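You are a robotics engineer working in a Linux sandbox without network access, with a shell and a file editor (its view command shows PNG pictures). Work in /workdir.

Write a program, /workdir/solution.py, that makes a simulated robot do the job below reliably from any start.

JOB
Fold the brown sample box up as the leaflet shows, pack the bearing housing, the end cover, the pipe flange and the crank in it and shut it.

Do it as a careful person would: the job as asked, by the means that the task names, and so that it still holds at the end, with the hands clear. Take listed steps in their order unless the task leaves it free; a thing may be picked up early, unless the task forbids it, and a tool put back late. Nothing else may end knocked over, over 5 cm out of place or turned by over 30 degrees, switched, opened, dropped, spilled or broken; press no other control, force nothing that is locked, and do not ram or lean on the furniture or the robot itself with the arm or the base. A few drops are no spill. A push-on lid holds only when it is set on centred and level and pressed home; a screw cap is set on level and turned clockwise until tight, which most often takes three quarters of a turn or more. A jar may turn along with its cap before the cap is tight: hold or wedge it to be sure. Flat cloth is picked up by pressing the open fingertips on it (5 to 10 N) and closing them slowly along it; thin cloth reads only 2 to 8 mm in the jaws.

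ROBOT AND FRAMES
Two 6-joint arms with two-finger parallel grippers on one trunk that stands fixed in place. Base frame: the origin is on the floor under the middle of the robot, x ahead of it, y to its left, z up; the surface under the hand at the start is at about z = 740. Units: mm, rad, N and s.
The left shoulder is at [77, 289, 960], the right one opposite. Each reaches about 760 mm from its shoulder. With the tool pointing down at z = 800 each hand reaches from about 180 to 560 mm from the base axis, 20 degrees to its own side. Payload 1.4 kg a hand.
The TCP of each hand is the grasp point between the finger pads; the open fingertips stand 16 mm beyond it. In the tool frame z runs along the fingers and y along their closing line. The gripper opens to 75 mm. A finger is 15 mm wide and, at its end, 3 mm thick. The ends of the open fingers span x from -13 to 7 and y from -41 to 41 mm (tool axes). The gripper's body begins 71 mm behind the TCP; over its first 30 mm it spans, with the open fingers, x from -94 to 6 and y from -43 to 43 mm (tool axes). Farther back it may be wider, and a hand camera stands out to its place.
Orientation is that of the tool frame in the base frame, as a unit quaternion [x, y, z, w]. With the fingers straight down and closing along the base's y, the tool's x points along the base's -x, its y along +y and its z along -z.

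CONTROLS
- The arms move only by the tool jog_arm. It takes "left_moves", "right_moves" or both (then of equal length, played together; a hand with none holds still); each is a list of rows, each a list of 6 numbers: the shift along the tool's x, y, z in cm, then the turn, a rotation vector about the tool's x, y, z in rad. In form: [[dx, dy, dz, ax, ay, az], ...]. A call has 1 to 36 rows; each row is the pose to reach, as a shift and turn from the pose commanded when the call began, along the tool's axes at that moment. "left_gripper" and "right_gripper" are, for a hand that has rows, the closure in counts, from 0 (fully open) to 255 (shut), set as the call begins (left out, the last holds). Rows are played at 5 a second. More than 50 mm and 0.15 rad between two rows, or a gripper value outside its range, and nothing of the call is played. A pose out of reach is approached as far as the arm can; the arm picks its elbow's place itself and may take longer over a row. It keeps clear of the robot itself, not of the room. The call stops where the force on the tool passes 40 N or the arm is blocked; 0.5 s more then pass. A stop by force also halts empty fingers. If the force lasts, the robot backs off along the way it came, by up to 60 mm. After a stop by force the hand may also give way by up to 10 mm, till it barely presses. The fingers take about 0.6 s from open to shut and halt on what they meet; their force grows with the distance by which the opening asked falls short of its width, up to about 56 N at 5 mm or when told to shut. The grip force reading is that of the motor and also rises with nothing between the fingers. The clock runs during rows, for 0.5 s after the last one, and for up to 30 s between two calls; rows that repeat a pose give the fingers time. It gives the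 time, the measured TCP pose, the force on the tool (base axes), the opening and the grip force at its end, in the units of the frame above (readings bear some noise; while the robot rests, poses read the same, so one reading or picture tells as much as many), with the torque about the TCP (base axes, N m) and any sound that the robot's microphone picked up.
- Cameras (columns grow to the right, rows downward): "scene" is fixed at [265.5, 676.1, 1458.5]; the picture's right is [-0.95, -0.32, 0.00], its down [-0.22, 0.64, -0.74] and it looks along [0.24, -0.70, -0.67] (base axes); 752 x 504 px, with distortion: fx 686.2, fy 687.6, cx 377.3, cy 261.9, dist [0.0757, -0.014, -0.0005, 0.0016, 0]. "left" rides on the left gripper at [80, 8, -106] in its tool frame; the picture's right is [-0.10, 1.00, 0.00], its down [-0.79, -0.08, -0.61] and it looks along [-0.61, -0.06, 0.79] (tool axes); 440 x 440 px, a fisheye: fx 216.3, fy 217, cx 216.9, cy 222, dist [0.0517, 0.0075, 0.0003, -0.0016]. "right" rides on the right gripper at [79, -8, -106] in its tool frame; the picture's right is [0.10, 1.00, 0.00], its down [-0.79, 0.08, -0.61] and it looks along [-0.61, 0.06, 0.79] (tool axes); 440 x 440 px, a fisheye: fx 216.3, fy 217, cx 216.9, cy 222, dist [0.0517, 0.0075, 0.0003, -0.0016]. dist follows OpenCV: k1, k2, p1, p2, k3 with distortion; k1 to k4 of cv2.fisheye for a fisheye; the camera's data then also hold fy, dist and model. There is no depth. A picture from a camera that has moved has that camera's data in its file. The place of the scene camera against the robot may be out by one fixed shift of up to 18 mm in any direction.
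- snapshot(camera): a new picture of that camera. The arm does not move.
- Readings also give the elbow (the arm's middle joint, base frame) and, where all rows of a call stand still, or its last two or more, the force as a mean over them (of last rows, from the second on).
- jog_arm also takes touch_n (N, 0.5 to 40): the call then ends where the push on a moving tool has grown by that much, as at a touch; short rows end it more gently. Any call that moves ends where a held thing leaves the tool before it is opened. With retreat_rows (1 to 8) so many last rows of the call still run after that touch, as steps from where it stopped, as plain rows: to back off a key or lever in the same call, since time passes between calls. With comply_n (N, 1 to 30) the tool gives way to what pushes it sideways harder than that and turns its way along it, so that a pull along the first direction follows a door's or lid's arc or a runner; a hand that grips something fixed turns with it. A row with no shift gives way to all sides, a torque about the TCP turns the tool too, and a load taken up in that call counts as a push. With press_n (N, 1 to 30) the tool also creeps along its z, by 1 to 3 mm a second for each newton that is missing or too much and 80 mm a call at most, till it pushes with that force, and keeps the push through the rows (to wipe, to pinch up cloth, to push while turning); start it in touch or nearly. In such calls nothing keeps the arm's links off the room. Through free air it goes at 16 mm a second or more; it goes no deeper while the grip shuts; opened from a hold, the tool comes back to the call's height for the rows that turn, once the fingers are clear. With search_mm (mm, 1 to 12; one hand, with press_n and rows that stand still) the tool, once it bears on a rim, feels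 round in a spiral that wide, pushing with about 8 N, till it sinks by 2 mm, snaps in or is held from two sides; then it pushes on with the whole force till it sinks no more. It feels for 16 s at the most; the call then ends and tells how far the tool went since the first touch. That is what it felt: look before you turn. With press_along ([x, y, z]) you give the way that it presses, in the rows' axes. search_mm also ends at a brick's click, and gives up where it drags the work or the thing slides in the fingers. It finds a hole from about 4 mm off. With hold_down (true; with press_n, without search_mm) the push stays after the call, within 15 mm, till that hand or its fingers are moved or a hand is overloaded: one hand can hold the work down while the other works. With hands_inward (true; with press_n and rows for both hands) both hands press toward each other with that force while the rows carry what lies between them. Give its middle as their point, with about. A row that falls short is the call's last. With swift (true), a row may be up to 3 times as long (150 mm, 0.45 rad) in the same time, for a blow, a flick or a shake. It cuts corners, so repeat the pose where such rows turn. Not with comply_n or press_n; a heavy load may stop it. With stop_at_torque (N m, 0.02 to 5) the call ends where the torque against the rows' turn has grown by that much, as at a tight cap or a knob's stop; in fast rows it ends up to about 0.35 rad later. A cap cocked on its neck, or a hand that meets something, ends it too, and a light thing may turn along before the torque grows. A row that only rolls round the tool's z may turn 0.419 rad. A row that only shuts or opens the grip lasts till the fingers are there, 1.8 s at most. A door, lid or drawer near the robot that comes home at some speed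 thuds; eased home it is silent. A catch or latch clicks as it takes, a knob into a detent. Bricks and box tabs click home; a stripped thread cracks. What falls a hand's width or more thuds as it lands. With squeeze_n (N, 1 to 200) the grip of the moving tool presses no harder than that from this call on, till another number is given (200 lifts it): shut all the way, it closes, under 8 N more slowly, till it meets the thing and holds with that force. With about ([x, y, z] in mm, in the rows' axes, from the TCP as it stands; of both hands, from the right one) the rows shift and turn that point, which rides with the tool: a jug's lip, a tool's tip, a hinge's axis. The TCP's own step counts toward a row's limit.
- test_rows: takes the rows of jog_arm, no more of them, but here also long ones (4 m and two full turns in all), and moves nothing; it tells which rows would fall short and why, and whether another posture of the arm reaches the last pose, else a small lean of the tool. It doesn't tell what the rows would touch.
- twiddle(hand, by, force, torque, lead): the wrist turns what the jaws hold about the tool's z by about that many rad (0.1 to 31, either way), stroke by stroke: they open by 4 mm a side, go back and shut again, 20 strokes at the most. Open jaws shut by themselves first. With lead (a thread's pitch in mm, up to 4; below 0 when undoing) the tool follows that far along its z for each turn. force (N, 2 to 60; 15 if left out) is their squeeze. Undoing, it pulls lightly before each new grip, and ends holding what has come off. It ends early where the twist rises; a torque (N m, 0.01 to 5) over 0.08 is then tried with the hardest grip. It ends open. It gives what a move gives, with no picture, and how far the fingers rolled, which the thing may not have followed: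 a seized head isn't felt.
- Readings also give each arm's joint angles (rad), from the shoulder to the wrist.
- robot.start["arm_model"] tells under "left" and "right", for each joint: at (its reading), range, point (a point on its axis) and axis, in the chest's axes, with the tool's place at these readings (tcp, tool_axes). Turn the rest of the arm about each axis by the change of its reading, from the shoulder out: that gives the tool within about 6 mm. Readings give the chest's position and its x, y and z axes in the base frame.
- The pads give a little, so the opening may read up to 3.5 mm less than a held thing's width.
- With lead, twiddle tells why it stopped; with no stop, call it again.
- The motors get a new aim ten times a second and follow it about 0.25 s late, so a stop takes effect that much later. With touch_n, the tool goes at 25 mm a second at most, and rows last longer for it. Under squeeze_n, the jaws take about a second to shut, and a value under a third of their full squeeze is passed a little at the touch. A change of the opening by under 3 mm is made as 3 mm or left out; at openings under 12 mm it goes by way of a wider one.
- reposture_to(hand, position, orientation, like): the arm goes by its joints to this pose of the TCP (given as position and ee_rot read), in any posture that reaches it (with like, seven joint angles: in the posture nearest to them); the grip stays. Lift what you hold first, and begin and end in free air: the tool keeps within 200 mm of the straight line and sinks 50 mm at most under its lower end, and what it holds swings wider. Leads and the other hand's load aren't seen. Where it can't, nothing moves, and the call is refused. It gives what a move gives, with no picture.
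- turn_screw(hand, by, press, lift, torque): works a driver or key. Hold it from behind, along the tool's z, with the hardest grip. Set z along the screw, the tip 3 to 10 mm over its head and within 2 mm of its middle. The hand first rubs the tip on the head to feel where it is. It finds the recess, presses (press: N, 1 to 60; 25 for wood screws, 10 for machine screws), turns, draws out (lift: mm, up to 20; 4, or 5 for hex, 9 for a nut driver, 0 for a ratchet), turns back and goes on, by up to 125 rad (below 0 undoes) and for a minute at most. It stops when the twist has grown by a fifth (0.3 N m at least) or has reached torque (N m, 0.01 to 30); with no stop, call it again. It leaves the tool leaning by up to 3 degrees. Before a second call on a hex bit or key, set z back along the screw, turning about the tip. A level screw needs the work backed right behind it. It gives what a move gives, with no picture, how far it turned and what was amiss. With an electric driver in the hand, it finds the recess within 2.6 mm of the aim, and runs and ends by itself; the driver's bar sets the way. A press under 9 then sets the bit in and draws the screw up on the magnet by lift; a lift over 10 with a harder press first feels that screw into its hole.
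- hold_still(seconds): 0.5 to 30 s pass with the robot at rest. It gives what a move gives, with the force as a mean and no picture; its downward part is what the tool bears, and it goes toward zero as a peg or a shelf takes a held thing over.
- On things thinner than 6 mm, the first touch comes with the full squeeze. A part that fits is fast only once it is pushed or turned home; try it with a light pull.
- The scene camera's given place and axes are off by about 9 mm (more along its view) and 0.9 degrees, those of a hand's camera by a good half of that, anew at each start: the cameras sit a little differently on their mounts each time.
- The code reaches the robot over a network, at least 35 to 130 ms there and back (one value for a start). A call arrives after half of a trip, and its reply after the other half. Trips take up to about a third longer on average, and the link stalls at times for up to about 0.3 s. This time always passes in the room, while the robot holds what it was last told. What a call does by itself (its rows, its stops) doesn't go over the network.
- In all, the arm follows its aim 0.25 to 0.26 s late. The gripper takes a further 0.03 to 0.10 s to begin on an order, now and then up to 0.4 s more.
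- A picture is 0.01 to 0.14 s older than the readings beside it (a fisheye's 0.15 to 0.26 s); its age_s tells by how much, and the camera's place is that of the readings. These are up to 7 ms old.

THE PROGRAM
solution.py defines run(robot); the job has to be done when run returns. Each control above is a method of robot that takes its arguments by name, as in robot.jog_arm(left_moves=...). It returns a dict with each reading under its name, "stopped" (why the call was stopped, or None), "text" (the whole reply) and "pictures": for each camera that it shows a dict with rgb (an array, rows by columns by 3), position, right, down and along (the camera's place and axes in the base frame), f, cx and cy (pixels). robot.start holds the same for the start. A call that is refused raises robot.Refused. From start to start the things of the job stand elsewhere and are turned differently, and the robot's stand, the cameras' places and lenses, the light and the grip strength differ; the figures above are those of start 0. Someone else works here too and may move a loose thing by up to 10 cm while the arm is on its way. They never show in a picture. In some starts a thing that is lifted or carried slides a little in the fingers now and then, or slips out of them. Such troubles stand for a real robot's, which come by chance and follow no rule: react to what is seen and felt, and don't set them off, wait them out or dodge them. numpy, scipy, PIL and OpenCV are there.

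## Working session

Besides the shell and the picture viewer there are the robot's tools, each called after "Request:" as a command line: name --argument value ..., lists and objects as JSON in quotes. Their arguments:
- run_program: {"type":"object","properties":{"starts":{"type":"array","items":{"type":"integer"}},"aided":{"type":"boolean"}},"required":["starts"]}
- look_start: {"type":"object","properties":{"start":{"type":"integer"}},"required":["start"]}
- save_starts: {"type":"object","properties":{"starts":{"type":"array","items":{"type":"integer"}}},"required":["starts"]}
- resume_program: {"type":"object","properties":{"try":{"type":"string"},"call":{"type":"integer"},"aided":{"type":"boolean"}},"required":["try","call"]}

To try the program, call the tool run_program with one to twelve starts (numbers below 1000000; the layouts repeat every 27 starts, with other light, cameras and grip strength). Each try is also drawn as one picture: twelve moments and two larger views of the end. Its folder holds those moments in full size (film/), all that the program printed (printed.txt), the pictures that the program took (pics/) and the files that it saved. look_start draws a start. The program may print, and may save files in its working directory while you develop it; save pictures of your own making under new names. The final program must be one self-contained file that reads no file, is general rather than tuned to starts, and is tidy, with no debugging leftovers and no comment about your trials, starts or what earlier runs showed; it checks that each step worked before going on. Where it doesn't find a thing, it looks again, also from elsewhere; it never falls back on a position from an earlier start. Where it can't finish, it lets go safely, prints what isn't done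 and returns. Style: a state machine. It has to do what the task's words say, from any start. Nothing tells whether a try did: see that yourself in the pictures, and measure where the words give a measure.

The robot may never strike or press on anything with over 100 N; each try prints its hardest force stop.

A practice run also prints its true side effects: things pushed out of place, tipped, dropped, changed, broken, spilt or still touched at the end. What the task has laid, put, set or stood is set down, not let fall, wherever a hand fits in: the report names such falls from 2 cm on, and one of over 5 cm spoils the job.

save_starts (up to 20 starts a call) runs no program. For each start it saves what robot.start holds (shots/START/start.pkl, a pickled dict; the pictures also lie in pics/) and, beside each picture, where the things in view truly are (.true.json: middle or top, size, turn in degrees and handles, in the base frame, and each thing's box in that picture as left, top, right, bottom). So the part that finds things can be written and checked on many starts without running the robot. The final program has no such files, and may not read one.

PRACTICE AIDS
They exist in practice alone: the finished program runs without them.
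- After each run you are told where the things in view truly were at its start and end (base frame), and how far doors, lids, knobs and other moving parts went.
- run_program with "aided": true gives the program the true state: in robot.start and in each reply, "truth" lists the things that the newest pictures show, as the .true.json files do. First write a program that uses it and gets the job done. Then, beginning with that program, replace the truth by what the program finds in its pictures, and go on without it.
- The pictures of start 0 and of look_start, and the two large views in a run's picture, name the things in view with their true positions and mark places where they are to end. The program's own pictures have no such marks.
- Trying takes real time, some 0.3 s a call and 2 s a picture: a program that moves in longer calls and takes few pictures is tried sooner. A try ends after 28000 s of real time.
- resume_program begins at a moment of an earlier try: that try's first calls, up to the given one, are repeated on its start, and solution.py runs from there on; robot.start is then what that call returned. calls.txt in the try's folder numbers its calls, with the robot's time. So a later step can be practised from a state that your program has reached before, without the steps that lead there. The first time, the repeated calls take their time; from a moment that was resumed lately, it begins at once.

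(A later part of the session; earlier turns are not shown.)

```bash
cd /workdir && cat src/c_ops.py
```

```text
# ---------------------------------------------------------------- folding

FRONT = ("front wall", "wall top", "inner wall")


def across(frame, point, lean, way, offset=TIP):
    """The tool closing across a crease, with its offset at a point of the crease's frame.

    A positive lean turns it the way the panel folds. With way 1 the tool's y points to the parent panel."""
    r = rot_y(lean) @ pointing_down(90 * way)
    return frame @ pose(np.asarray(point, float) - r @ offset, r)


def fingertip(way, opening, back=0.0):
    """The inner edge of a finger's end (way 1: the finger on the tool's +y), or of its pad further back."""
    return vec(0, way * opening / 2, TIP[2] - back)


def best_way(hand, frame, points):
    """Which way round the hand gets more easily to these (point, lean) pairs."""
    return max((1, -1), key=lambda way: hand.ease([across(frame, p, lean, way) for p, lean in points]))


def touching(point, r):
    """The tool with these axes and the end of its shut fingers at a point."""
    return pose(point - r @ TIP, r)


def pinning(hand, point, toward, lean=-8.0):
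    """The shut fingers on a point, their flat side toward the other hand's work and leaning away from it."""
    frame = pose(point, rot_z(heading(toward)))
    return across(frame, (0, 0, 0), lean, best_way(hand, frame, [((0, 0, 0), lean)]))


class Folder:
    """What the hands do to the box. Each move notes what it should have changed, for the next look."""

    def __init__(self, rig):
        self.rig = rig
        self.box = None
        self.hoped = {}

    def hold(self, hand, target, force=22.0):
        """Pins the card to the table with the shut fingers."""
        self.rig.approach(hand, shifted(target, (0, 0, 20)), grip={hand: 0})
        self.rig.move({hand: [target, hand.pressing(target, vec(0, 0, -force))]}, step=14)

    def let_go(self, hand):
        """Takes the weight off pressing fingers, then lifts them."""
        self.rig.move({hand: [hand.pose, shifted(hand.pose, (0, 0, 50))]}, step=20)

    def lift(self, hand, name, along=0.0, roll=32.0):
        """Pinches a flat panel by its edge, the other finger standing beyond the crease, and tips it up."""
        rig, frame = self.rig, self.box.hinge(name)
        width = PANELS[name].width * cosd(self.box.angles[name])
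        heel = vec(8 if name == "inner wall" else 12, along, CARD / 2)
        way = best_way(hand, frame, [(heel, 0), (heel, roll)])
        level, wide = -4.0, width + heel[0] + 7

        def at(lean, opening, force, rise=0.0):
            finger = fingertip(way, opening)
            return hand.pressing(across(frame, heel + (0, 0, rise), lean, way, finger), vec(0, 0, -force), finger)

        self.hoped = {name: 18}
        rig.approach(hand, at(level, wide, 0, 25), grip={hand: wide}, squeeze_n=200)
        rig.move({hand: [at(level, wide, 0, 4), at(level, wide, 2), at(level, wide, 14)]}, step=10)
        rig.move({hand: at(level, wide - 8, 14)}, grip={hand: 10}, rest=2, squeeze_n=8)
        heel[0] = 2 if name == "inner wall" else 6
        if name == "inner wall" and hand.width > width + 3.5:
            rig.move({hand: at(level, hand.width, 7)}, step=12)
            rig.move({hand: at(level, width + 1.5, 7)}, grip={hand: width + 1}, squeeze_n=200, rest=1)
            rig.move({hand: hand.aim}, grip={hand: 10}, squeeze_n=4)
            REP(hand, 'narrowed')
        rig.move({hand: at(level, hand.width, 22)}, step=12)
        rig.move({hand: hand.aim}, squeeze_n=13, rest=2)
        pinched = hand.width
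        REP(hand, 'pinched')
        rig.move({hand: [at(15, pinched, 21), at(roll, pinched, 19)]}, step=45, turn_step=6)
        rig.call("hold_still", seconds=2)
        REP(hand, 'rolled')
        rig.move({hand: at(roll - 4, pinched, 5)}, step=20, grip={hand: pinched + 4}, squeeze_n=200)
        rig.move({hand: [at(roll - 10, wide, 3), at(roll / 2, wide, 0, 8), at(0, wide, 0, 40)]}, grip={hand: wide})

    def follow(self, hand, stations, point, stride=8, most=5.0):
        """Leads a point of the tool through (pose, force) stations, pushing harder where it lags.

        Returns the index of the station that it got to."""
        track = np.array([apply(target, point) for target, _ in stations])
        forward = unit(np.gradient(track, axis=0))
        last = len(stations) - 1
        done, extra, tries = 0, 0.0, 0
        for _ in range(2 * last // stride + 3):
            goal = min(done + stride, last)
            path = []
            for i in np.linspace(done, goal, 4)[1:].round().astype(int):
                friction = np.clip(3 * forward[i], -1, 1) * (0.6, 0.6, 1.5)
                path.append(hand.pressing(stations[i][0], stations[i][1] + friction + extra * forward[i], point))
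            self.rig.move({hand: path}, step=12)
            done = int(np.argmin(np.linalg.norm(track - apply(hand.pose, point), axis=1)))
            lag = (track[goal] - apply(hand.pose, point)) @ forward[goal]
            extra = float(np.clip(extra + 0.2 * lag, -2, most))
            tries += goal == last
            if done >= last - 1 or tries == 4:
                break
        REP(hand, f'follow {done}/{last} extra {extra:.1f}', point)
        return done

    def sweep(self, hand, name, stages, lean=(-30.0, -30.0), crush=False, ease_out=False):
        """Gets a finger behind a panel that stands off the table and pushes it through these stages.

        To crush is to press the panel right over afterwards, so that it stays upright when let go."""
        rig, box = self.rig, self.box
        chain, opening = list(stages[-1]), 24.0
        frame = box.hinge(chain[0])
        local, axes = inverse(frame), frame[:3, :3]
        width = PANELS[name].width
        begin = np.array([box.angles[k] for k in chain])
        keys = np.array([begin] + [v for v in ([s[k] for k in chain] for s in stages) if sum(v) > begin.sum()])
        slopes = keys.sum(1)
        edge = apply(local @ box.leaf(name), (-width, 0, -CARD / 2))
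        depth = float(np.clip((edge[2] + CARD / 2 - 0.5) / cosd(lean[0]), 2, 9))
        last = apply(local @ box.bent(stages[-1]).leaf(name), (-width, 0, 0))
        way = best_way(hand, frame, [(edge, lean[0]), (last, lean[1])])
        finger = fingertip(-way, opening)

        def contact(angles):
            """The tool's pose and the force that it takes."""
            bent, slope = box.bent(dict(zip(chain, angles))), sum(angles)
            tilt = np.interp(slope, (100, max(slopes[-1], 101)), lean)
            on_edge = slope < 90 + tilt
            point = apply(local @ bent.leaf(name), (-width + (0 if on_edge else depth), 0, -CARD / 2))
            arms = np.array([point - (local @ bent.hinge(k))[:3, 3] for k in chain])
            moments = [crease_moment(a) * PANELS[k].length for k, a in zip(chain, angles)]
            push = np.linalg.lstsq(np.c_[arms[:, 2], -arms[:, 0]], moments, rcond=0.1)[0]
            force = vec(push[0], 0, push[1]) + np.interp(slope, (25, 60), (4, 0)) * vec(cosd(slope), 0, -sind(slope))
            return across(frame, point, tilt, way, fingertip(-way, opening, depth * on_edge)), axes @ force

        self.hoped = dict(zip(chain, springback(vec(165) if crush else keys[-1])))
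        states = [[np.interp(s, slopes, k) for k in keys.T] for s in np.arange(slopes[0], slopes[-1] + 1.5, 3)]
        stations = [contact(angles) for angles in states]
        first = stations[0][0]
        outside = shifted(first, -10 * axes[:, 0])
        rig.travel({hand: shifted(outside, (0, 0, 25))}, grip={hand: opening})
        rig.move({hand: [hand.pressing(outside, vec(0, 0, -1.5), finger),
                         hand.pressing(first, axes @ vec(4 * (slopes[0] < 45), 0, -0.5), finger)]}, step=10)
        peak = np.array(states[self.follow(hand, stations, finger)])
        if crush:
            peak = vec(157)
            for force in np.arange(17, 33, 3):
                rig.move({hand: hand.pressing(hand.pose, axes @ vec(0.35, 0, -0.94) * force, finger)}, step=6)
                x, _, z = apply(local @ hand.pose, finger)
                if heading((-x, z)) % 360 > peak[0] and force > 22:
                    break
        rig.call("hold_still", seconds=4)
        REP(hand, f'peak {peak}', finger)
        path = []
        for s in np.linspace(0.2, 1, 5):
            target, force = contact(peak + s * (springback(peak) - 6 - peak))
            path.append(hand.pressing(target, force * (1 - s), finger))
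        if ease_out:
            inner = fingertip(way, opening)
            path += [across(frame, (6, 0, 27), -10, way, inner),
                     hand.pressing(across(frame, (-9, 0, 26), -15, way, inner), axes @ vec(-2.2, 0, 0), inner)]
            rig.move({hand: path}, step=12, rest=2)
            path = [across(frame, (5, 0, 28), -10, way, inner)]
            rig.move({hand: path + [shifted(path[-1], (0, 0, 35))]}, step=15)
        else:
            rig.move({hand: path + [shifted(path[-1], axes @ vec(-12, 0, 35))]}, step=15)

    def ear_paths(self, box, name, peak=138.0):
        """Ways for the shut fingers to sweep an ear of a raised side in, each as (pose, force) stations.

        The tips lead, low down, and rise as they go; else they would tip the side in and jam the ear on the card."""
        angles = np.arange(box.angles[name] - 18, peak + 2, 5)
        leaves = [box.bent({name: a}).leaf(name) for a in angles]
        top, side = np.sign(leaves[0][2, 1]), box.hinge(PANELS[name].parent)
        for turned, lean in itertools.product((90, 75, 105, 60, 120, 135), (18, 8)):
            r = turn(side[:3, 1], -lean) @ pointing_down(heading(side[:, 0]) + top * turned)
            stations = []
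            for leaf, angle in zip(leaves, angles):
                normal = unit(leaf[:3, 2] * (1, 1, 0))
                seen = r.T @ normal
                bulk = max(7.5 * seen[0], -15 * seen[0]) + 4 * abs(seen[1])
                point = apply(leaf, (-38, 0, -CARD / 2)) - bulk * normal
                point[2] = TABLE + np.interp(angle, (-30, 90), (11, 24))
                stations.append((touching(point, r), normal * 0.9 * crease_moment(angle - box.angles[name])))
            yield stations

    def plan_ear(self, box, name):
        """The hand that tucks an ear in, its stations and where the other hand holds the box; None if out of reach."""
        options = []
        far = -np.sign(PANELS[name].hinge[0, 3])
        for hand, stations in itertools.product(self.rig.hands.values(), self.ear_paths(box, name)):
            other, path = self.rig.other(hand), [t for t, _ in stations[::-7] + stations[:1]]
            ease = hand.ease(path)
            for x, y in ((70, 0), (70, 50), (70, -50), (0, 70), (40, 135), (0, 135)) if ease > 0.08 else ():
                point = box.point(far * x, y, CARD)
                pin = pinning(other, point, path[0][:3, 3] - point)
                room = min(min(clearance(pin, t) - 22, hand.sign * (t[1, 3] - point[1]) - 60) for t in path)
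                least = min(ease, other.ease([pin]), 0.08 + room / 150)
                options.append((min(least, 0.2) + room / 1e5 - len(options) / 5e3, hand, stations, pin))
        best = max(options, key=lambda option: option[0], default=(0,))
        return best[1:] if best[0] > 0.08 else None

    def tuck_ear(self, name, hand, stations, pin):
        rig, other = self.rig, self.rig.other(hand)
        self.hoped = {name: 84}
        P('      facing', heading((inverse(self.box.place) @ stations[0][0])[:, 0]), heading(stations[0][0][:, 0]), apply(inverse(self.box.place) @ pin, TIP))
        self.hold(other, pin)
        side = PANELS[name].parent
        if self.box.angles[side] > 87:
            frame, r = self.box.hinge(side), stations[0][0][:3, :3]
            along = np.clip(apply(inverse(frame), stations[0][0][:3, 3])[1], -35, 35)
            inside, against = (touching(apply(frame, (x, along, 28)), r) for x in (24, 4))
            rig.travel({hand: inside}, grip={hand: 0}, height=70)
            rig.move({hand: [hand.pressing(against, -1.5 * frame[:3, 0])] * 2 + [inside]}, step=8)
            self.hoped[side] = 84
        rig.travel({hand: shifted(stations[0][0], (0, 0, 35))}, grip={hand: 0}, height=70)
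        rig.move({hand: stations[0][0]}, step=12)
        done = self.follow(hand, stations, TIP, stride=7, most=1.5)
        rig.call("hold_still", seconds=4)
        back = [t for t, _ in stations[max(done - 15, 0):done + 1:3]][::-1]
        rig.move({hand: back + [shifted(back[-1], (0, 0, 35))]}, step=15)
        self.let_go(other)

    def roll_in(self, hand):
        """Turns the curled inner wall down behind the front wall and presses its tabs into their slots."""
        rig, box = self.rig, self.box
        frame = box.hinge("front wall")
        local, axes = inverse(frame), frame[:3, :3]
        begin = np.array([box.angles[k] for k in FRONT])
        keys = np.array([begin - (8, 0, 0), (91, begin[1] + 6, begin[2] + 6), (91, 97, max(40, begin[2] + 8))])
        slopes = np.maximum.accumulate(keys.sum(1))
        opening, lean = 46.0, -5.0
        way = best_way(hand, frame, [((-10, 0, 60), lean), ((10, 0, 10), lean)])
        finger = fingertip(way, opening + 2)
        stations = []
        for slope in np.arange(slopes[0], slopes[-1], 3):
            angles = [np.interp(slope, slopes, k) for k in keys.T]
            leaf = local @ box.bent(dict(zip(FRONT, angles))).leaf("inner wall")
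            force = vec(np.interp(slope, (slopes[0], slopes[1], 185, 225), (1, 3.5, 2.5, 0)), 0,
                        np.interp(slope, (120, 170, 220), (0, -4, -6)))
            stations.append((across(frame, apply(leaf, (-27, 0, -CARD / 2)), lean, way, finger), axes @ force))
        self.hoped = dict(zip(FRONT, (89, 82, 97)))
        rig.travel({hand: shifted(stations[0][0], axes @ vec(-8, 0, 14))}, grip={hand: opening})
        self.follow(hand, stations, finger)
        for width, height, force in ((34, 16, 4), (25, 10, 6), (25, 4, 8), (25, 5, 3), (0, 5, 1)):
            astride = across(frame, (max(width, 10) / 2 - CARD / 2, 0, height), lean * width / 40, way)
            rig.move({hand: hand.pressing(astride, axes @ vec(0.5, 0, -force))}, step=8, grip={hand: width},
                     squeeze_n=200)
            REP(hand, f'shut {width}')
        rig.move({hand: hand.pressing(astride, vec(0, 0, -22))}, step=8, squeeze_n=14, rest=2)
        REP(hand, 'pressed')
        rig.move({hand: astride}, step=12)
        rig.move({hand: astride}, grip={hand: 60}, squeeze_n=200, rest=1)
        rig.move({hand: shifted(astride, (0, 0, 60))})

    def drag(self, places):
        """Slides the flat blank under the fingertips through as many of these places as the hands can.

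        Two shut hands are the first choice; where only one gets to the blank, it works with spread fingers."""
        rig, box = self.rig, self.box
        moves = [place @ inverse(box.place) for place in places]
        choices = []
        for along in range(-40, 171, 30):
            middle = box.point(0, along, CARD)
            for slant in (-20, 0, 20):
                choices.append({hand: [touching(apply(m, middle + rot_z(slant) @ vec(0, 85 * hand.sign, 0)),
                                                pointing_down(175 * hand.sign)) for m in moves]
                                for hand in rig.hands.values()})
            for hand in rig.hands.values():
                choices.append({hand: [m @ touching(middle, pointing_down(160 * hand.sign)) for m in moves]})

        def length(paths):
            for i, tips in enumerate(zip(*paths.values())):
                if np.ptp([t[0, 3] for t in tips]) > 70 or any(h.ease([t]) < 0.1 or t[0, 3] < 260
                                                               for h, t in zip(paths, tips)):
                    return i
            return len(places)

        def worth(paths):
            count = length(paths)
            xs = [[t[0, 3] for t in path[:count]] for path in paths.values()]
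            if count < 3:
                return -np.inf
            return count + min(np.min(xs) - 345, 0) / 8 - np.ptp(xs, axis=0).mean() / 300 + 10 * len(paths)

        paths = max(choices, key=worth)
        count = length(paths)
        P('   drag', count, [p[0][:2, 3] for p in paths.values()])
        if count < 3:
            raise Trouble("the hands can't slide the blank from where it lies")
        if len(paths) == 1:
            (hand, tips), = paths.items()
            rig.approach(hand, shifted(tips[0], (0, 0, 20)), clear_of=tips[count - 1], grip={hand: 60})
        else:
            rig.travel({h: shifted(p[0], (0, 0, 20)) for h, p in paths.items()}, grip=dict.fromkeys(paths, 0))
        self.box = Box(places[count - 1], box.angles)
        down, lasts = vec(0, 0, -5), {hand: tips[count - 1] for hand, tips in paths.items()}
        pulls = {h: 2.5 * unit(np.gradient([t[:3, 3] for t in p[:count]], axis=0) + 1e-6) for h, p in paths.items()}
        rig.move({h: [p[0], h.pressing(p[0], down)] + [h.pressing(t, down + pull) for t, pull in zip(p, pulls[h])]
                  for h, p in paths.items()}, step=12)
        for _ in range(2):
            P('      lag', [apply(t, TIP) - apply(h.pose, TIP) for h, t in lasts.items()], [h.push() for h in lasts])
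            rig.move({h: shifted(h.aim, (apply(t, TIP) - apply(h.pose, TIP)) * (1, 1, 0)) for h, t in lasts.items()},
                     step=8)
        P('      lag', [apply(t, TIP) - apply(h.pose, TIP) for h, t in lasts.items()], [h.push() for h in lasts])
        rig.move({h: [h.pose, shifted(h.pose, (0, 0, 30))] for h in lasts}, step=12)

    def carry(self, places):
        """Takes the box by a standing side and slides it through as many of these places as one grasp allows."""
        rig, box = self.rig, self.box
        options = []
        for hand, side, along, way in itertools.product(rig.hands.values(), SIDES, (0, -30, 30), (1, -1)):
            grasp = inverse(box.place) @ across(box.leaf(side + " side"), (-24, along, 0), -90, way)
            path = list(itertools.takewhile(lambda t: hand.ease([t, t @ pose((0, 0, -35))]) > 0.1,
                                            (p @ grasp for p in places)))
            options.append((hand, path))
        hand, path = max(options, key=lambda option: len(option[1]))
        P('   carry', hand.name, len(path))
        if len(path) < 2:
            raise Trouble("no hand can slide the box from where it stands")
        inmost = min(path, key=lambda t: hand.sign * t[1, 3])
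        rig.approach(hand, path[0] @ pose((0, 0, -30)), clear_of=inmost, grip={hand: 30}, squeeze_n=200)
        rig.move({hand: path[0]}, step=12)
        rig.move({hand: path[0]}, grip={hand: 0}, squeeze_n=20, rest=3)
        self.box = Box(places[len(path) - 1], box.angles)
        rig.move({hand: path}, step=20)
        rig.move({hand: path[-1]}, grip={hand: 26}, squeeze_n=200)
        rig.move({hand: path[-1] @ pose((0, 0, -30))}, step=15)

    def raise_lid(self, hand, name):
        """Takes the lid by a wing and swings it upright, so that the back wall stays raised."""
        rig, box, other = self.rig, self.box, self.rig.other(hand)
        axes = box.place[:3, :3]
        slopes = np.arange(box.angles["back wall"], 86, 6)
        path = []
        for slope in slopes:
            bent = box.bent({"back wall": slope, "lid": slope / 5, name: 76})
            r = axes @ rot_y(14 * hand.sign) @ rot_x(-slope / 6) @ pointing_down(90)
            path.append(touching(apply(bent.frame(name), (110 * hand.sign, 212, CARD / 2)) + r @ vec(3, 0, 6), r))
        pin = touching(box.point(-45 * hand.sign, -20, CARD),
                       axes @ rot_y(-18 * hand.sign) @ rot_x(-4) @ pointing_down(90 + 90 * hand.sign))
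        rig.approach(other, shifted(pin, (0, 0, 50)), grip={other: 0})
        rig.move({other: [pin, other.pressing(pin, vec(0, 0, -22))]}, step=14)
        outward = axes[:, 0] * hand.sign
        self.hoped = {"back wall": 34, "lid": 0}
        rig.travel({hand: shifted(path[0], 5 * outward + (0, 0, 35))}, grip={hand: 40}, squeeze_n=200)
        rig.move({hand: shifted(path[0], 5 * outward)}, step=12)
        rig.move({hand: path[0]}, grip={hand: 0}, squeeze_n=22, rest=4)
        rig.move({hand: path[0]}, squeeze_n=7, rest=2)
        REP(hand, 'gripped')
        rig.move({hand: path}, step=20)
        rig.call("hold_still", seconds=3)
        REP(hand, 'pulled')
        down = [t for t, slope in zip(path, slopes) if slope > 32][::-1]
        rig.move({hand: down}, step=20)
        REP(hand, 'lowered')
        free = shifted(down[-1], 8 * outward)
        rig.move({hand: free}, grip={hand: 36}, squeeze_n=200)
        rig.move({hand: shifted(free, 10 * outward + (0, 0, 45))}, step=15)
        self.let_go(other)

    def lower_lid(self):
        """Presses both wings in and leads the lid down between the hands, till the wings are inside."""
        rig, box = self.rig, self.box
        begin = vec(box.angles["back wall"], box.angles["lid"])
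        keys = np.array([begin, (max(begin[0] + 1, 90), max(begin[1], 10)), (91, 76)])
        slopes = keys.sum(1)
        wings = {rig.left: "right wing", rig.right: "left wing"}

        def contact(hand, slope, fold=90.0, force=0.0, away=0.0):
            back, lid = (np.interp(slope, slopes, k) for k in keys.T)
            bent = box.bent({"back wall": back, "lid": lid, wings[hand]: fold})
            inward = box.place[:3, 0] * -hand.sign
            point = apply(bent.frame(wings[hand]), (hand.sign * 109, 218, 0)) - away * inward
            finger = fingertip(-hand.sign, 6) - (3, 0, 0)
            target = across(pose(point, rot_z(heading(inward) - 5 * hand.sign)), (0, 0, 0), -20, -hand.sign, finger)
            weight = np.interp(slope, (70, 90, 130, 160), (-1, 3, 3, 2)) if force else 0
            return hand.pressing(target, force * inward - vec(0, 0, weight), finger)

        first, last = slopes[0], slopes[-1]
        self.hoped = {"back wall": 90, "lid": 60, "left wing": 86, "right wing": 86}
        rig.travel({h: shifted(contact(h, first, 45, away=14), (0, 0, 30)) for h in wings},
                   grip=dict.fromkeys(wings, 0))
        rig.move({h: [contact(h, first, 45, away=14), contact(h, first, 55, 1), contact(h, first, 90, 6.5)]
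                  for h in wings}, step=10, rest=2)
        for slopes_now in np.linspace(first, last, 25)[1:].reshape(-1, 3):
            rig.move({h: [contact(h, s, 90, 6.5) for s in slopes_now] for h in wings}, step=12)
            REP(rig.left, f'slope {slopes_now[-1]:.0f}')
        rig.move({h: [contact(h, last, away=6), shifted(contact(h, last, away=15), (0, 0, 60))] for h in wings}, step=15)

    def press_lid(self, hand):
        """Pushes the lid home along its arc with the shut fingers."""
        rig, box = self.rig, self.box
        r = pointing_down(170 * hand.sign)
        path = [touching(apply(box.bent({"lid": a}).frame("lid"), (25 * hand.sign, 228, 0)), r)
                for a in np.linspace(min(box.angles["lid"], 80) - 8, 90, 7)]
        self.hoped = {"back wall": 90, "lid": 91}
        rig.approach(hand, shifted(path[0], (0, 0, 10)), grip={hand: 0})
        rig.move({hand: [hand.pressing(t, vec(0, 0, -f)) for t, f in zip(path, np.linspace(0, 4, len(path)))]}, step=8)
        rig.move({hand: hand.pressing(path[-1], vec(0, 0, -9))}, step=8)
        rig.call("hold_still", seconds=4)
        REP(hand, 'lid pressed')
        self.let_go(hand)
```

```bash
cd /workdir && cat src/h_job.py src/g_eyes.py
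```

```text
# ---------------------------------------------------------------- moving the parts

GRASP_HEIGHT = 19.5                                 # where the pads take a boss
SLOTS = ((44, 30), (44, -30), (-44, -30), (-44, 30))


def clear_of_leaflet(tool, limit):
    """Whether the gripper's body stays short of what stands at the back of the table."""
    return all(x < limit - 10 or abs(y) > 330 for x, y, _ in apply(tool, BODY))


def grasps(part, place, hand):
    """Poses of the tool on a part's boss, the upright ones first."""
    boss = apply(place, part.boss) + (0, 0, GRASP_HEIGHT)
    inward = heading(hand.chain.shoulder - boss)
    for lean, spread in ((0, 90), (15, 45), (-15, 60), (30, 15), (-28, 45), (42, 15), (52, 0)):
        axes = [pointing_down(inward + a) @ rot_y(-lean) for a in range(-spread, spread + 1, 15)]
        yield [pose(boss - r @ vec(-2, 0, 9), r) for r in axes]


class Packer:
    def __init__(self, rig, eyes):
        self.rig, self.eyes = rig, eyes

    def plan(self, hand, part, place, goals, rise):
        """The easiest (grasp, release, goal) that takes the part to one of these places."""
        for poses in grasps(part, place, hand):
            options = []
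            for grasp in poses:
                ease = hand.ease([grasp, shifted(grasp, (0, 0, rise))])
                if ease > 0.08 and clear_of_leaflet(grasp, self.eyes.limit):
                    for goal in goals:
                        release = goal @ inverse(place) @ grasp
                        askew = abs(wrap(heading(release[:, 0]) - 160 * hand.sign))
                        if askew < 70:
                            least = min(ease, hand.ease([release, shifted(release, (0, 0, rise))]), 0.3)
                            options.append((least - askew / 1000, least, grasp, release, goal))
            best = max(options, key=lambda option: option[0], default=None)
            if best and best[1] > 0.08:
                return best[2:]
        raise Trouble(f"the {hand.name} hand can't move the {part.name}")

    def move(self, hand, part, place, goals, over=0.0):
        """Takes a part by its boss to one of the goals, low over the table and then over a wall that high."""
        rig = self.rig
        grasp, release, goal = self.plan(hand, part, place, goals, max(over, 30) + 8)
        rig.approach(hand, shifted(grasp, (0, 0, 30)), clear_of=release, grip={hand: 62}, squeeze_n=200)
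        for _ in range(3):
            rig.move({hand: grasp}, step=12, rest=1, grip={hand: 62}, squeeze_n=200)
            rig.move({hand: grasp}, grip={hand: 0}, squeeze_n=25, rest=4)
            width = hand.width
            if width < part.diameter + 4:
                break
            rig.move({hand: grasp}, grip={hand: 62}, squeeze_n=200)
            grasp, release = (shifted(t, (0, 0, 4)) for t in (grasp, release))
        P('   grasp', part.name, width)
        if abs(width - part.diameter + 2) > 6:
            raise Trouble(f"the {part.name} isn't in the fingers")
        hand.load = part
        rig.move({hand: shifted(grasp, (0, 0, 34))}, step=15)
        path, height = [], apply(grasp, TIP)[2] - TABLE + 32
        if over:
            gate = shifted(release, (0, 125 * hand.sign, 0))
            rig.travel({hand: shifted(gate, (0, 0, 32))}, height=height)
            path = [shifted(gate, (0, 0, over + 7)), shifted(release, (0, 0, over + 5))]
        else:
            rig.travel({hand: shifted(release, (0, 0, 32))}, height=height)
        rig.move({hand: path + [shifted(release, (0, 0, 8)), shifted(release, (0, 0, -4))]}, step=14, rest=1)
        if hand.width < width - 6:
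            raise Trouble(f"the {part.name} has slipped out")
        hand.load = None
        rig.move({hand: hand.aim}, grip={hand: width + 14}, squeeze_n=200)
        rig.move({hand: shifted(release, (0, 0, 60))}, step=15)
        return goal


# ---------------------------------------------------------------- the job

def station(x, y, yaw):
    return pose((x, y, TABLE), rot_z(yaw))


EAR_STATIONS = (station(415, 0, -90), station(415, 0, 90), station(404, -105, 0), station(412, -90, 20),
                station(390, -90, -20))


class Job:
    """The state machine. Each state looks, makes one move if its step isn't done, and names the next state."""

    STEPS = {"survey": ("finding the blank", 4), "clear": ("making room", 12), "lay_out": ("laying the blank out", 10),
             "sides": ("raising the sides", 22), "ears": ("tucking the ears in", 18),
             "front": ("rolling the front wall in", 22), "flap": ("creasing the flap", 14),
             "wings": ("creasing the wings", 28), "back": ("raising the back wall", 8),
             "pack": ("packing the parts", 20), "shut": ("shutting the lid", 10)}

    def __init__(self, robot):
        self.rig = Rig(robot)
        self.eyes, self.folder = Eyes(self.rig), Folder(self.rig)
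        self.packer = Packer(self.rig, self.eyes)
        self.state, self.passes = "survey", dict.fromkeys(self.STEPS, 0)
        self.places, self.packed = {}, {}
        self.seen = False

    def run(self):
        while self.state:
            self.passes[self.state] += 1
            if self.passes[self.state] > self.STEPS[self.state][1]:
                left = list(self.STEPS)[list(self.STEPS).index(self.state):]
                print("Not done:", ", ".join(self.STEPS[state][0] for state in left))
                break
            self.step()
        self.attempt(self.withdraw)

    def step(self):
        following = self.attempt(getattr(self, self.state))
        if following is False:
            self.seen = False
            self.attempt(self.recover)
        elif following == self.state:
            self.seen = False
        else:
            self.state = following

    def attempt(self, action):
        try:
            return action()
        except (Trouble, self.rig.robot.Refused) as trouble:
            print(f"{self.state}: {trouble}")
            P('  TROUBLE', self.state, trouble)
            return False

    def recover(self):
        """Sets down or lets go of what the hands hold, and lifts them clear."""
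        rig = self.rig
        for hand in rig.hands.values():
            if hand.load and hand.width > 15:
                rig.move({hand: shifted(hand.pose, (0, 0, TABLE + 8 - apply(hand.pose, TIP)[2]))}, step=10)
            hand.load = None
            opening = hand.width + 14 if hand.width > 1 else 0
            rig.move({hand: hand.pose}, grip={hand: opening}, squeeze_n=200)
            q = hand.above(hand.pose, max(rig.headroom, apply(hand.pose, TIP)[2] - TABLE + 30))
            if q is not None:
                rig.move({hand: hand.true_pose(q)}, step=20)

    def withdraw(self):
        self.rig.travel({hand: hand.stance(300, 300, 170) for hand in self.rig.hands.values()})

    def look(self, focus=0.0):
        """The box, seen anew if anything was done since the last look; focus is the y in it to look at."""
        folder = self.folder
        if not self.seen:
            folder.box = self.eyes.look(folder.box, folder.hoped, focus)
            folder.hoped, self.seen = {}, True
            self.rig.headroom = max(100.0, folder.box.extent()[2] - TABLE + 30)
        return folder.box

    def nearer_hand(self, point):
        return self.rig.left if point[1] > self.folder.box.place[1, 3] else self.rig.right

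    def bring(self, target, slack, pivot=(0, 0)):
        """Slides the box toward a station; True if it was there already."""
        box, middle = self.folder.box, pose((*pivot, 0))
        distance, angle = gap(box.place @ middle, target @ middle)
        if distance < slack[0] and angle < slack[1]:
            return True
        slide = self.folder.carry if box.angles["left side"] > 45 else self.folder.drag
        slide(box.glide(target, pivot, max(self.eyes.limit - 18, Box(target, box.angles).extent()[0])))
        return False

    def fold(self, hand, name, pin, stages, along=0.0, **manner):
        """Tips a flat panel up; once its edge stands clear, pins the card at a point and sweeps the panel on."""
        folder, box = self.folder, self.folder.box
        if box.edge_height(name) < 9.5:
            folder.lift(hand, name, along)
        else:
            other = self.rig.other(hand)
            folder.hold(other, pinning(other, box.point(*pin, CARD), -box.hinge(list(stages[-1])[0])[:3, 0]))
            folder.sweep(hand, name, stages, **manner)
            folder.let_go(other)

    def survey(self):
        for hand in self.rig.hands.values():
            self.rig.reposture(hand, shifted(hand.pose, (0, 0, 1)))
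        self.folder.box = self.eyes.calibrate(self.eyes.find_blank())
        self.eyes.feel(self.folder.box)
        return "clear"

    def fetch(self, part, goals, over=0.0):
        """Has a close look at a part and moves it; goals gives the places open to a hand."""
        place = self.places.pop(part)
        hand = self.rig.left if place[1, 3] > 0 else self.rig.right
        seen = self.eyes.close_look(hand, part, place)
        if seen is None:
            raise Trouble(f"the {part.name} isn't where it was")
        self.places[part] = seen
        if gap(seen, place)[0] > 30:
            raise Trouble(f"the {part.name} has been moved")
        del self.places[part]
        return self.packer.move(hand, part, seen, goals(hand), over)

    def clear(self):
        """Sets the parts aside that lie where the box will be slid and turned."""
        if len(self.places) < len(PARTS):
            self.places = self.eyes.find_parts(PARTS)
        part = next((p for p in self.places if abs(self.places[p][1, 3]) < 350 or self.places[p][0, 3] > 540), None)
        if part is None:
            return "lay_out"

        def spots(hand):
            def room(spot):
                others = (np.linalg.norm(place[:2, 3] - spot) for place in self.places.values())
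                return min([100, *others]) - spot[0] / 50 - abs(spot[1]) / 50
            best = max((vec(x, y * hand.sign) for x in range(380, 501, 20) for y in range(390, 471, 20)), key=room)
            return [station(*best, yaw) for yaw in range(0, 360, 45)]

        self.places[part] = self.fetch(part, spots)
        return "clear"

    def lay_out(self):
        """Slides the blank to where each hand reaches one of its sides."""
        box, limit = self.look(65), self.eyes.limit
        away = limit > 650 and wrap(heading(box.place[:, 0])) < 10
        target = station(min(375, limit - 320), 0, -90) if away else station(min(425, limit - 190), 0, 90)
        if not self.bring(target, (18, 9), (0, 65)):
            return "lay_out"
        self.eyes.feel(box)
        self.seen = False
        return "sides"

    def sides(self):
        box = self.look()
        for side in SIDES:
            name = side + " side"
            if box.angles[name] < 74:
                hand = self.nearer_hand(box.hinge(name)[:3, 3])
                along = -30 * np.sign(box.hinge(name)[0, 1])
                self.fold(hand, name, (72 if side == "left" else -72, 0), [{name: 138}], along, crush=True, ease_out=True)
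                if self.folder.hoped[name] > 45:
                    self.folder.hoped = {name: 84, side + " front ear": -42, side + " back ear": -42}
                return "sides"
        return "ears"

    def front_station(self):
        return self.bring(station(380, -105, 0), (18, 6))

    def ears(self):
        box, folder = self.look(), self.folder
        out = [name for name in PANELS if "ear" in name and box.angles[name] < 66]
        if not out:
            return "front"
        for name in out:
            plan = folder.plan_ear(box, name)
            if plan:
                folder.tuck_ear(name, *plan)
                return "ears"
        for target in sorted(EAR_STATIONS, key=lambda target: gap(box.place, target)[1]):
            there = Box(target, box.angles)
            if there.extent()[0] < self.eyes.limit and folder.plan_ear(there, out[0]):
                if not self.bring(target, (5, 2)):
                    return "ears"
        raise Trouble(f"the {out[0]} is out of reach")

    def front(self):
        box, rig, folder = self.look(-40), self.rig, self.folder
        if not self.front_station():
            return "front"
        wall, top, inner = (box.angles[name] for name in FRONT)
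        if wall > 80 and top + inner > 160:
            return "flap"
        if wall + top + inner < 105:
            stages = [dict(zip(FRONT, angles)) for angles in ((45, 12, 22), (86, 15, 28), (88, 55, 42), (88, 80, 55))]
            self.fold(rig.right, "inner wall", (0, 70), stages, lean=(-30, -5))
        else:
            folder.hold(rig.left, pinning(rig.left, box.point(0, 70, CARD), -box.place[:3, 1]))
            folder.roll_in(rig.right)
            folder.let_go(rig.left)
        return "front"

    def flap(self):
        box = self.look(200)
        if box.angles["flap"] > 92:
            return "wings"
        if self.front_station():
            self.fold(self.rig.left, "flap", (0, 138), [{"flap": 138}], crush=True)
        return "flap"

    def lid_station(self):
        place = station(min(350, self.eyes.limit - 285), 5, 85) @ pose((0, -187, 0))
        return self.bring(place, (15, 5), (0, 187))

    def wings(self):
        box = self.look(170)
        if not self.lid_station():
            return "wings"
        for hand, name in ((self.rig.left, "right wing"), (self.rig.right, "left wing")):
            if box.angles[name] < 46:
                self.fold(hand, name, (-68 * hand.sign, 190), [{name: 105 if box.angles[name] < 35 else 115}])
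                return "wings"
        return "back"

    def back(self):
        box = self.look(130)
        if box.angles["back wall"] > 23:
            return "pack"
        if self.lid_station():
            self.folder.raise_lid(self.rig.left, "right wing")
        return "back"

    def pack(self):
        box = self.look(30)
        if not self.bring(station(412, 0, 90), (14, 5)):
            return "pack"
        loose = [part for part in PARTS if part not in self.packed]
        if not loose:
            return "shut"
        if any(part not in self.places for part in loose):
            self.places = self.eyes.find_parts(loose)
        part = next((part for part in loose if part in self.places), None)
        if part is None:
            raise Trouble(f"the {loose[0].name} isn't to be seen")
        free = [slot for slot in SLOTS if slot not in self.packed.values()]

        def spots(hand):
            slot = max(free, key=lambda slot: slot[0] * hand.sign)
            turns = range(0, 360, 30 if part.period == 120 else min(part.period, 180))
            return [box.place @ pose((*slot, CARD), rot_z(yaw)) for yaw in turns]

        goal = self.fetch(part, spots, over=39)
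        self.packed[part] = min(free, key=lambda slot: np.linalg.norm(box.point(*slot) - goal[:3, 3]))
        return "pack"

    def shut(self):
        box = self.look(30)
        slope = box.angles["back wall"] + box.angles["lid"]
        if slope > 176:
            return None
        if slope < 135:
            self.folder.lower_lid()
        else:
            self.folder.press_lid(self.rig.left)
        return "shut"


def run(robot):
    Job(robot).run()


# ---------------------------------------------------------------- looking

WOBBLE = (1.5, 0.3)                                 # what a calibrated camera may still be off (mm, degrees)
UNCALIBRATED = (15.0, 5.0)
# Where the left hand looks over the table from: its fingertips (x, y, height) and its camera's heading.
OUTLOOKS = ((330, 170, 170, 170), (330, 340, 170, 180), (440, 250, 150, 120), (260, 240, 170, 205), (440, 300, 150, 230))


class Eyes:
    """Takes the hands' cameras to where they see a thing, and tells what they saw."""

    def __init__(self, rig):
        self.rig = rig
        self.sightings, self.touches, self.limit = [], [], None

    def view(self, hand):
        return View(self.rig.call("snapshot", camera=hand.name)["pictures"][hand.name], hand)

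    def views(self, stances):
        """Pictures from these poses, or from as near below them as the arms get."""
        targets = {}
        for hand, stance in stances.items():
            q = hand.above(shifted(stance, (0, 0, -50)), apply(stance, TIP)[2] - TABLE)
            if q is None:
                raise Trouble(f"the {hand.name} hand can't look from {stance[:3, 3].round()}")
            targets[hand] = hand.true_pose(q)
        self.rig.travel(targets, grip=dict.fromkeys(targets, 0), squeeze_n=200, rest=2)
        return [self.view(hand) for hand in targets]

    def outlook(self, index):
        return self.views({hand: hand.stance(*OUTLOOKS[index]) for hand in self.rig.hands.values()})

    def find_blank(self):
        """Roughly where the flat blank lies, before the arms are calibrated."""
        for index in range(len(OUTLOOKS)):
            views, found = self.outlook(index), []
            for first in (0, 180):
                for view in views:
                    view.settle()
                rough = locate(Box(pose((420, 0, TABLE))), views, range(first, first + 180, 6), 400)
                found.append(align(rough, views, {}, UNCALIBRATED, (20, 14, 9, 6, 4, 3, 3)))
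            box, share = max(found, key=lambda entry: entry[1])
            if share > 0.75:
                return box
        raise Trouble("the flat blank isn't to be seen")

    def calibrate(self, box):
        """Learns how far the arms' readings are off, by looking at the blank from many poses."""
        rig, sightings = self.rig, []
        side = float(np.clip(box.point(0, 65)[1], -50, 50))
        for hand in rig.hands.values():
            for stance in CALIBRATION_POSES:
                target = shifted(hand.stance(*stance), (0, side, 0))
                if hand.ease([target]) > 0.05:
                    rig.approach(hand, target, clear_of=hand.stance(0, -90, 0), rest=2)
                    view = self.view(hand)
                    seen, share = align(locate(box, [view], range(-12, 13, 4), 150), [view], {}, UNCALIBRATED,
                                        (20, 14, 9, 6, 4, 3, 3))
                    if share > 0.75:
                        sightings.append((view, inverse(seen.place) @ view.camera))
            if sum(view.hand is hand for view, _ in sightings) < 5:
                raise Trouble(f"the {hand.name} camera got too few clear views of the blank")
        place, misfit = calibrate(sightings, [])
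        P('   cal', len(sightings), misfit)
        if misfit > 4:
            raise Trouble("the views of the blank disagree")
        self.sightings, self.limit = sightings, free_depth([view for view, _ in sightings])
        return Box(place)

    def feel(self, box):
        """Learns how far down the fingertips are, by touching the blank with them."""
        rig = self.rig
        spots = [box.point(x, y, CARD) for x in (-70, 0, 70) for y in range(-130, 261, 30)]
        for hand in rig.hands.values():
            spots.sort(key=lambda point: np.hypot(point[0] - 385, point[1] - 80 * hand.sign))
            targets = (touching(spot, pointing_down(160 * hand.sign)) for spot in spots)
            target = next((t for t in targets if hand.ease([t, shifted(t, (0, 0, 40))]) > 0.1), None)
            if target is not None:
                rig.approach(hand, shifted(target, (0, 0, 20)))
                rig.move({hand: [target, hand.pressing(target, vec(0, 0, -7))]}, step=8, rest=2)
                P('   touch', apply(hand.pose, TIP) - apply(target, TIP), hand.push())
                self.touches.append((hand, hand.q.copy()))
                rig.move({hand: shifted(target, (0, 0, 30))})
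        calibrate(self.sightings, self.touches)
        P('   after', [apply(h.true_pose(q), TIP) for h, q in self.touches])

    def look(self, box, hoped, focus):
        """The box as it is now; hoped holds the angles that the last move should have left."""
        for attempt in range(3):
            x, y, _ = box.point(0, focus)
            x, y = np.clip(x, 310, 400) - 30 * attempt, np.clip(y, -130, 130)
            views = self.views({hand: hand.stance(x, hand.sign * y + 175 + 25 * attempt, 170, 172 - 20 * attempt)
                                for hand in self.rig.hands.values()})
            for wide in (False, True):
                seen, share = measure(box, hoped, views, wide)
                if share > 0.55:
                    return seen
        raise Trouble("the box isn't to be made out")

    def find_parts(self, wanted):
        """Looks over the table, from more and more places, till it has seen these parts."""
        found = []
        for index in range(len(OUTLOOKS)):
            for view in self.outlook(index):
                found += spot_parts(view)
            places = {part: place for part, place in identify(found, 0.65).items() if part in wanted}
            if len(places) == len(wanted):
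                break
        return places

    def close_look(self, hand, part, place):
        """Where a part is, seen from just above where it was thought to be; None if it isn't near there."""
        outward = unit((place[:3, 3] - hand.chain.shoulder) * (1, 1, 0))
        stances = (touching(place[:3, 3] - back * outward + (0, 0, 90), pointing_down(heading(-outward)) @ rot_y(-lean))
                   for back, lean in ((-25, 0), (10, 0), (30, 15), (60, 30), (100, 35), (150, 35)))
        stance = next((s for s in stances if hand.ease([s]) > 0.08 and clear_of_leaflet(s, self.limit)), None)
        if stance is None:
            raise Trouble(f"the {part.name} is out of reach")
        self.rig.approach(hand, stance, grip={hand: 0}, squeeze_n=200, rest=2)
        return identify(spot_parts(self.view(hand)), 0.62).get(part)
```

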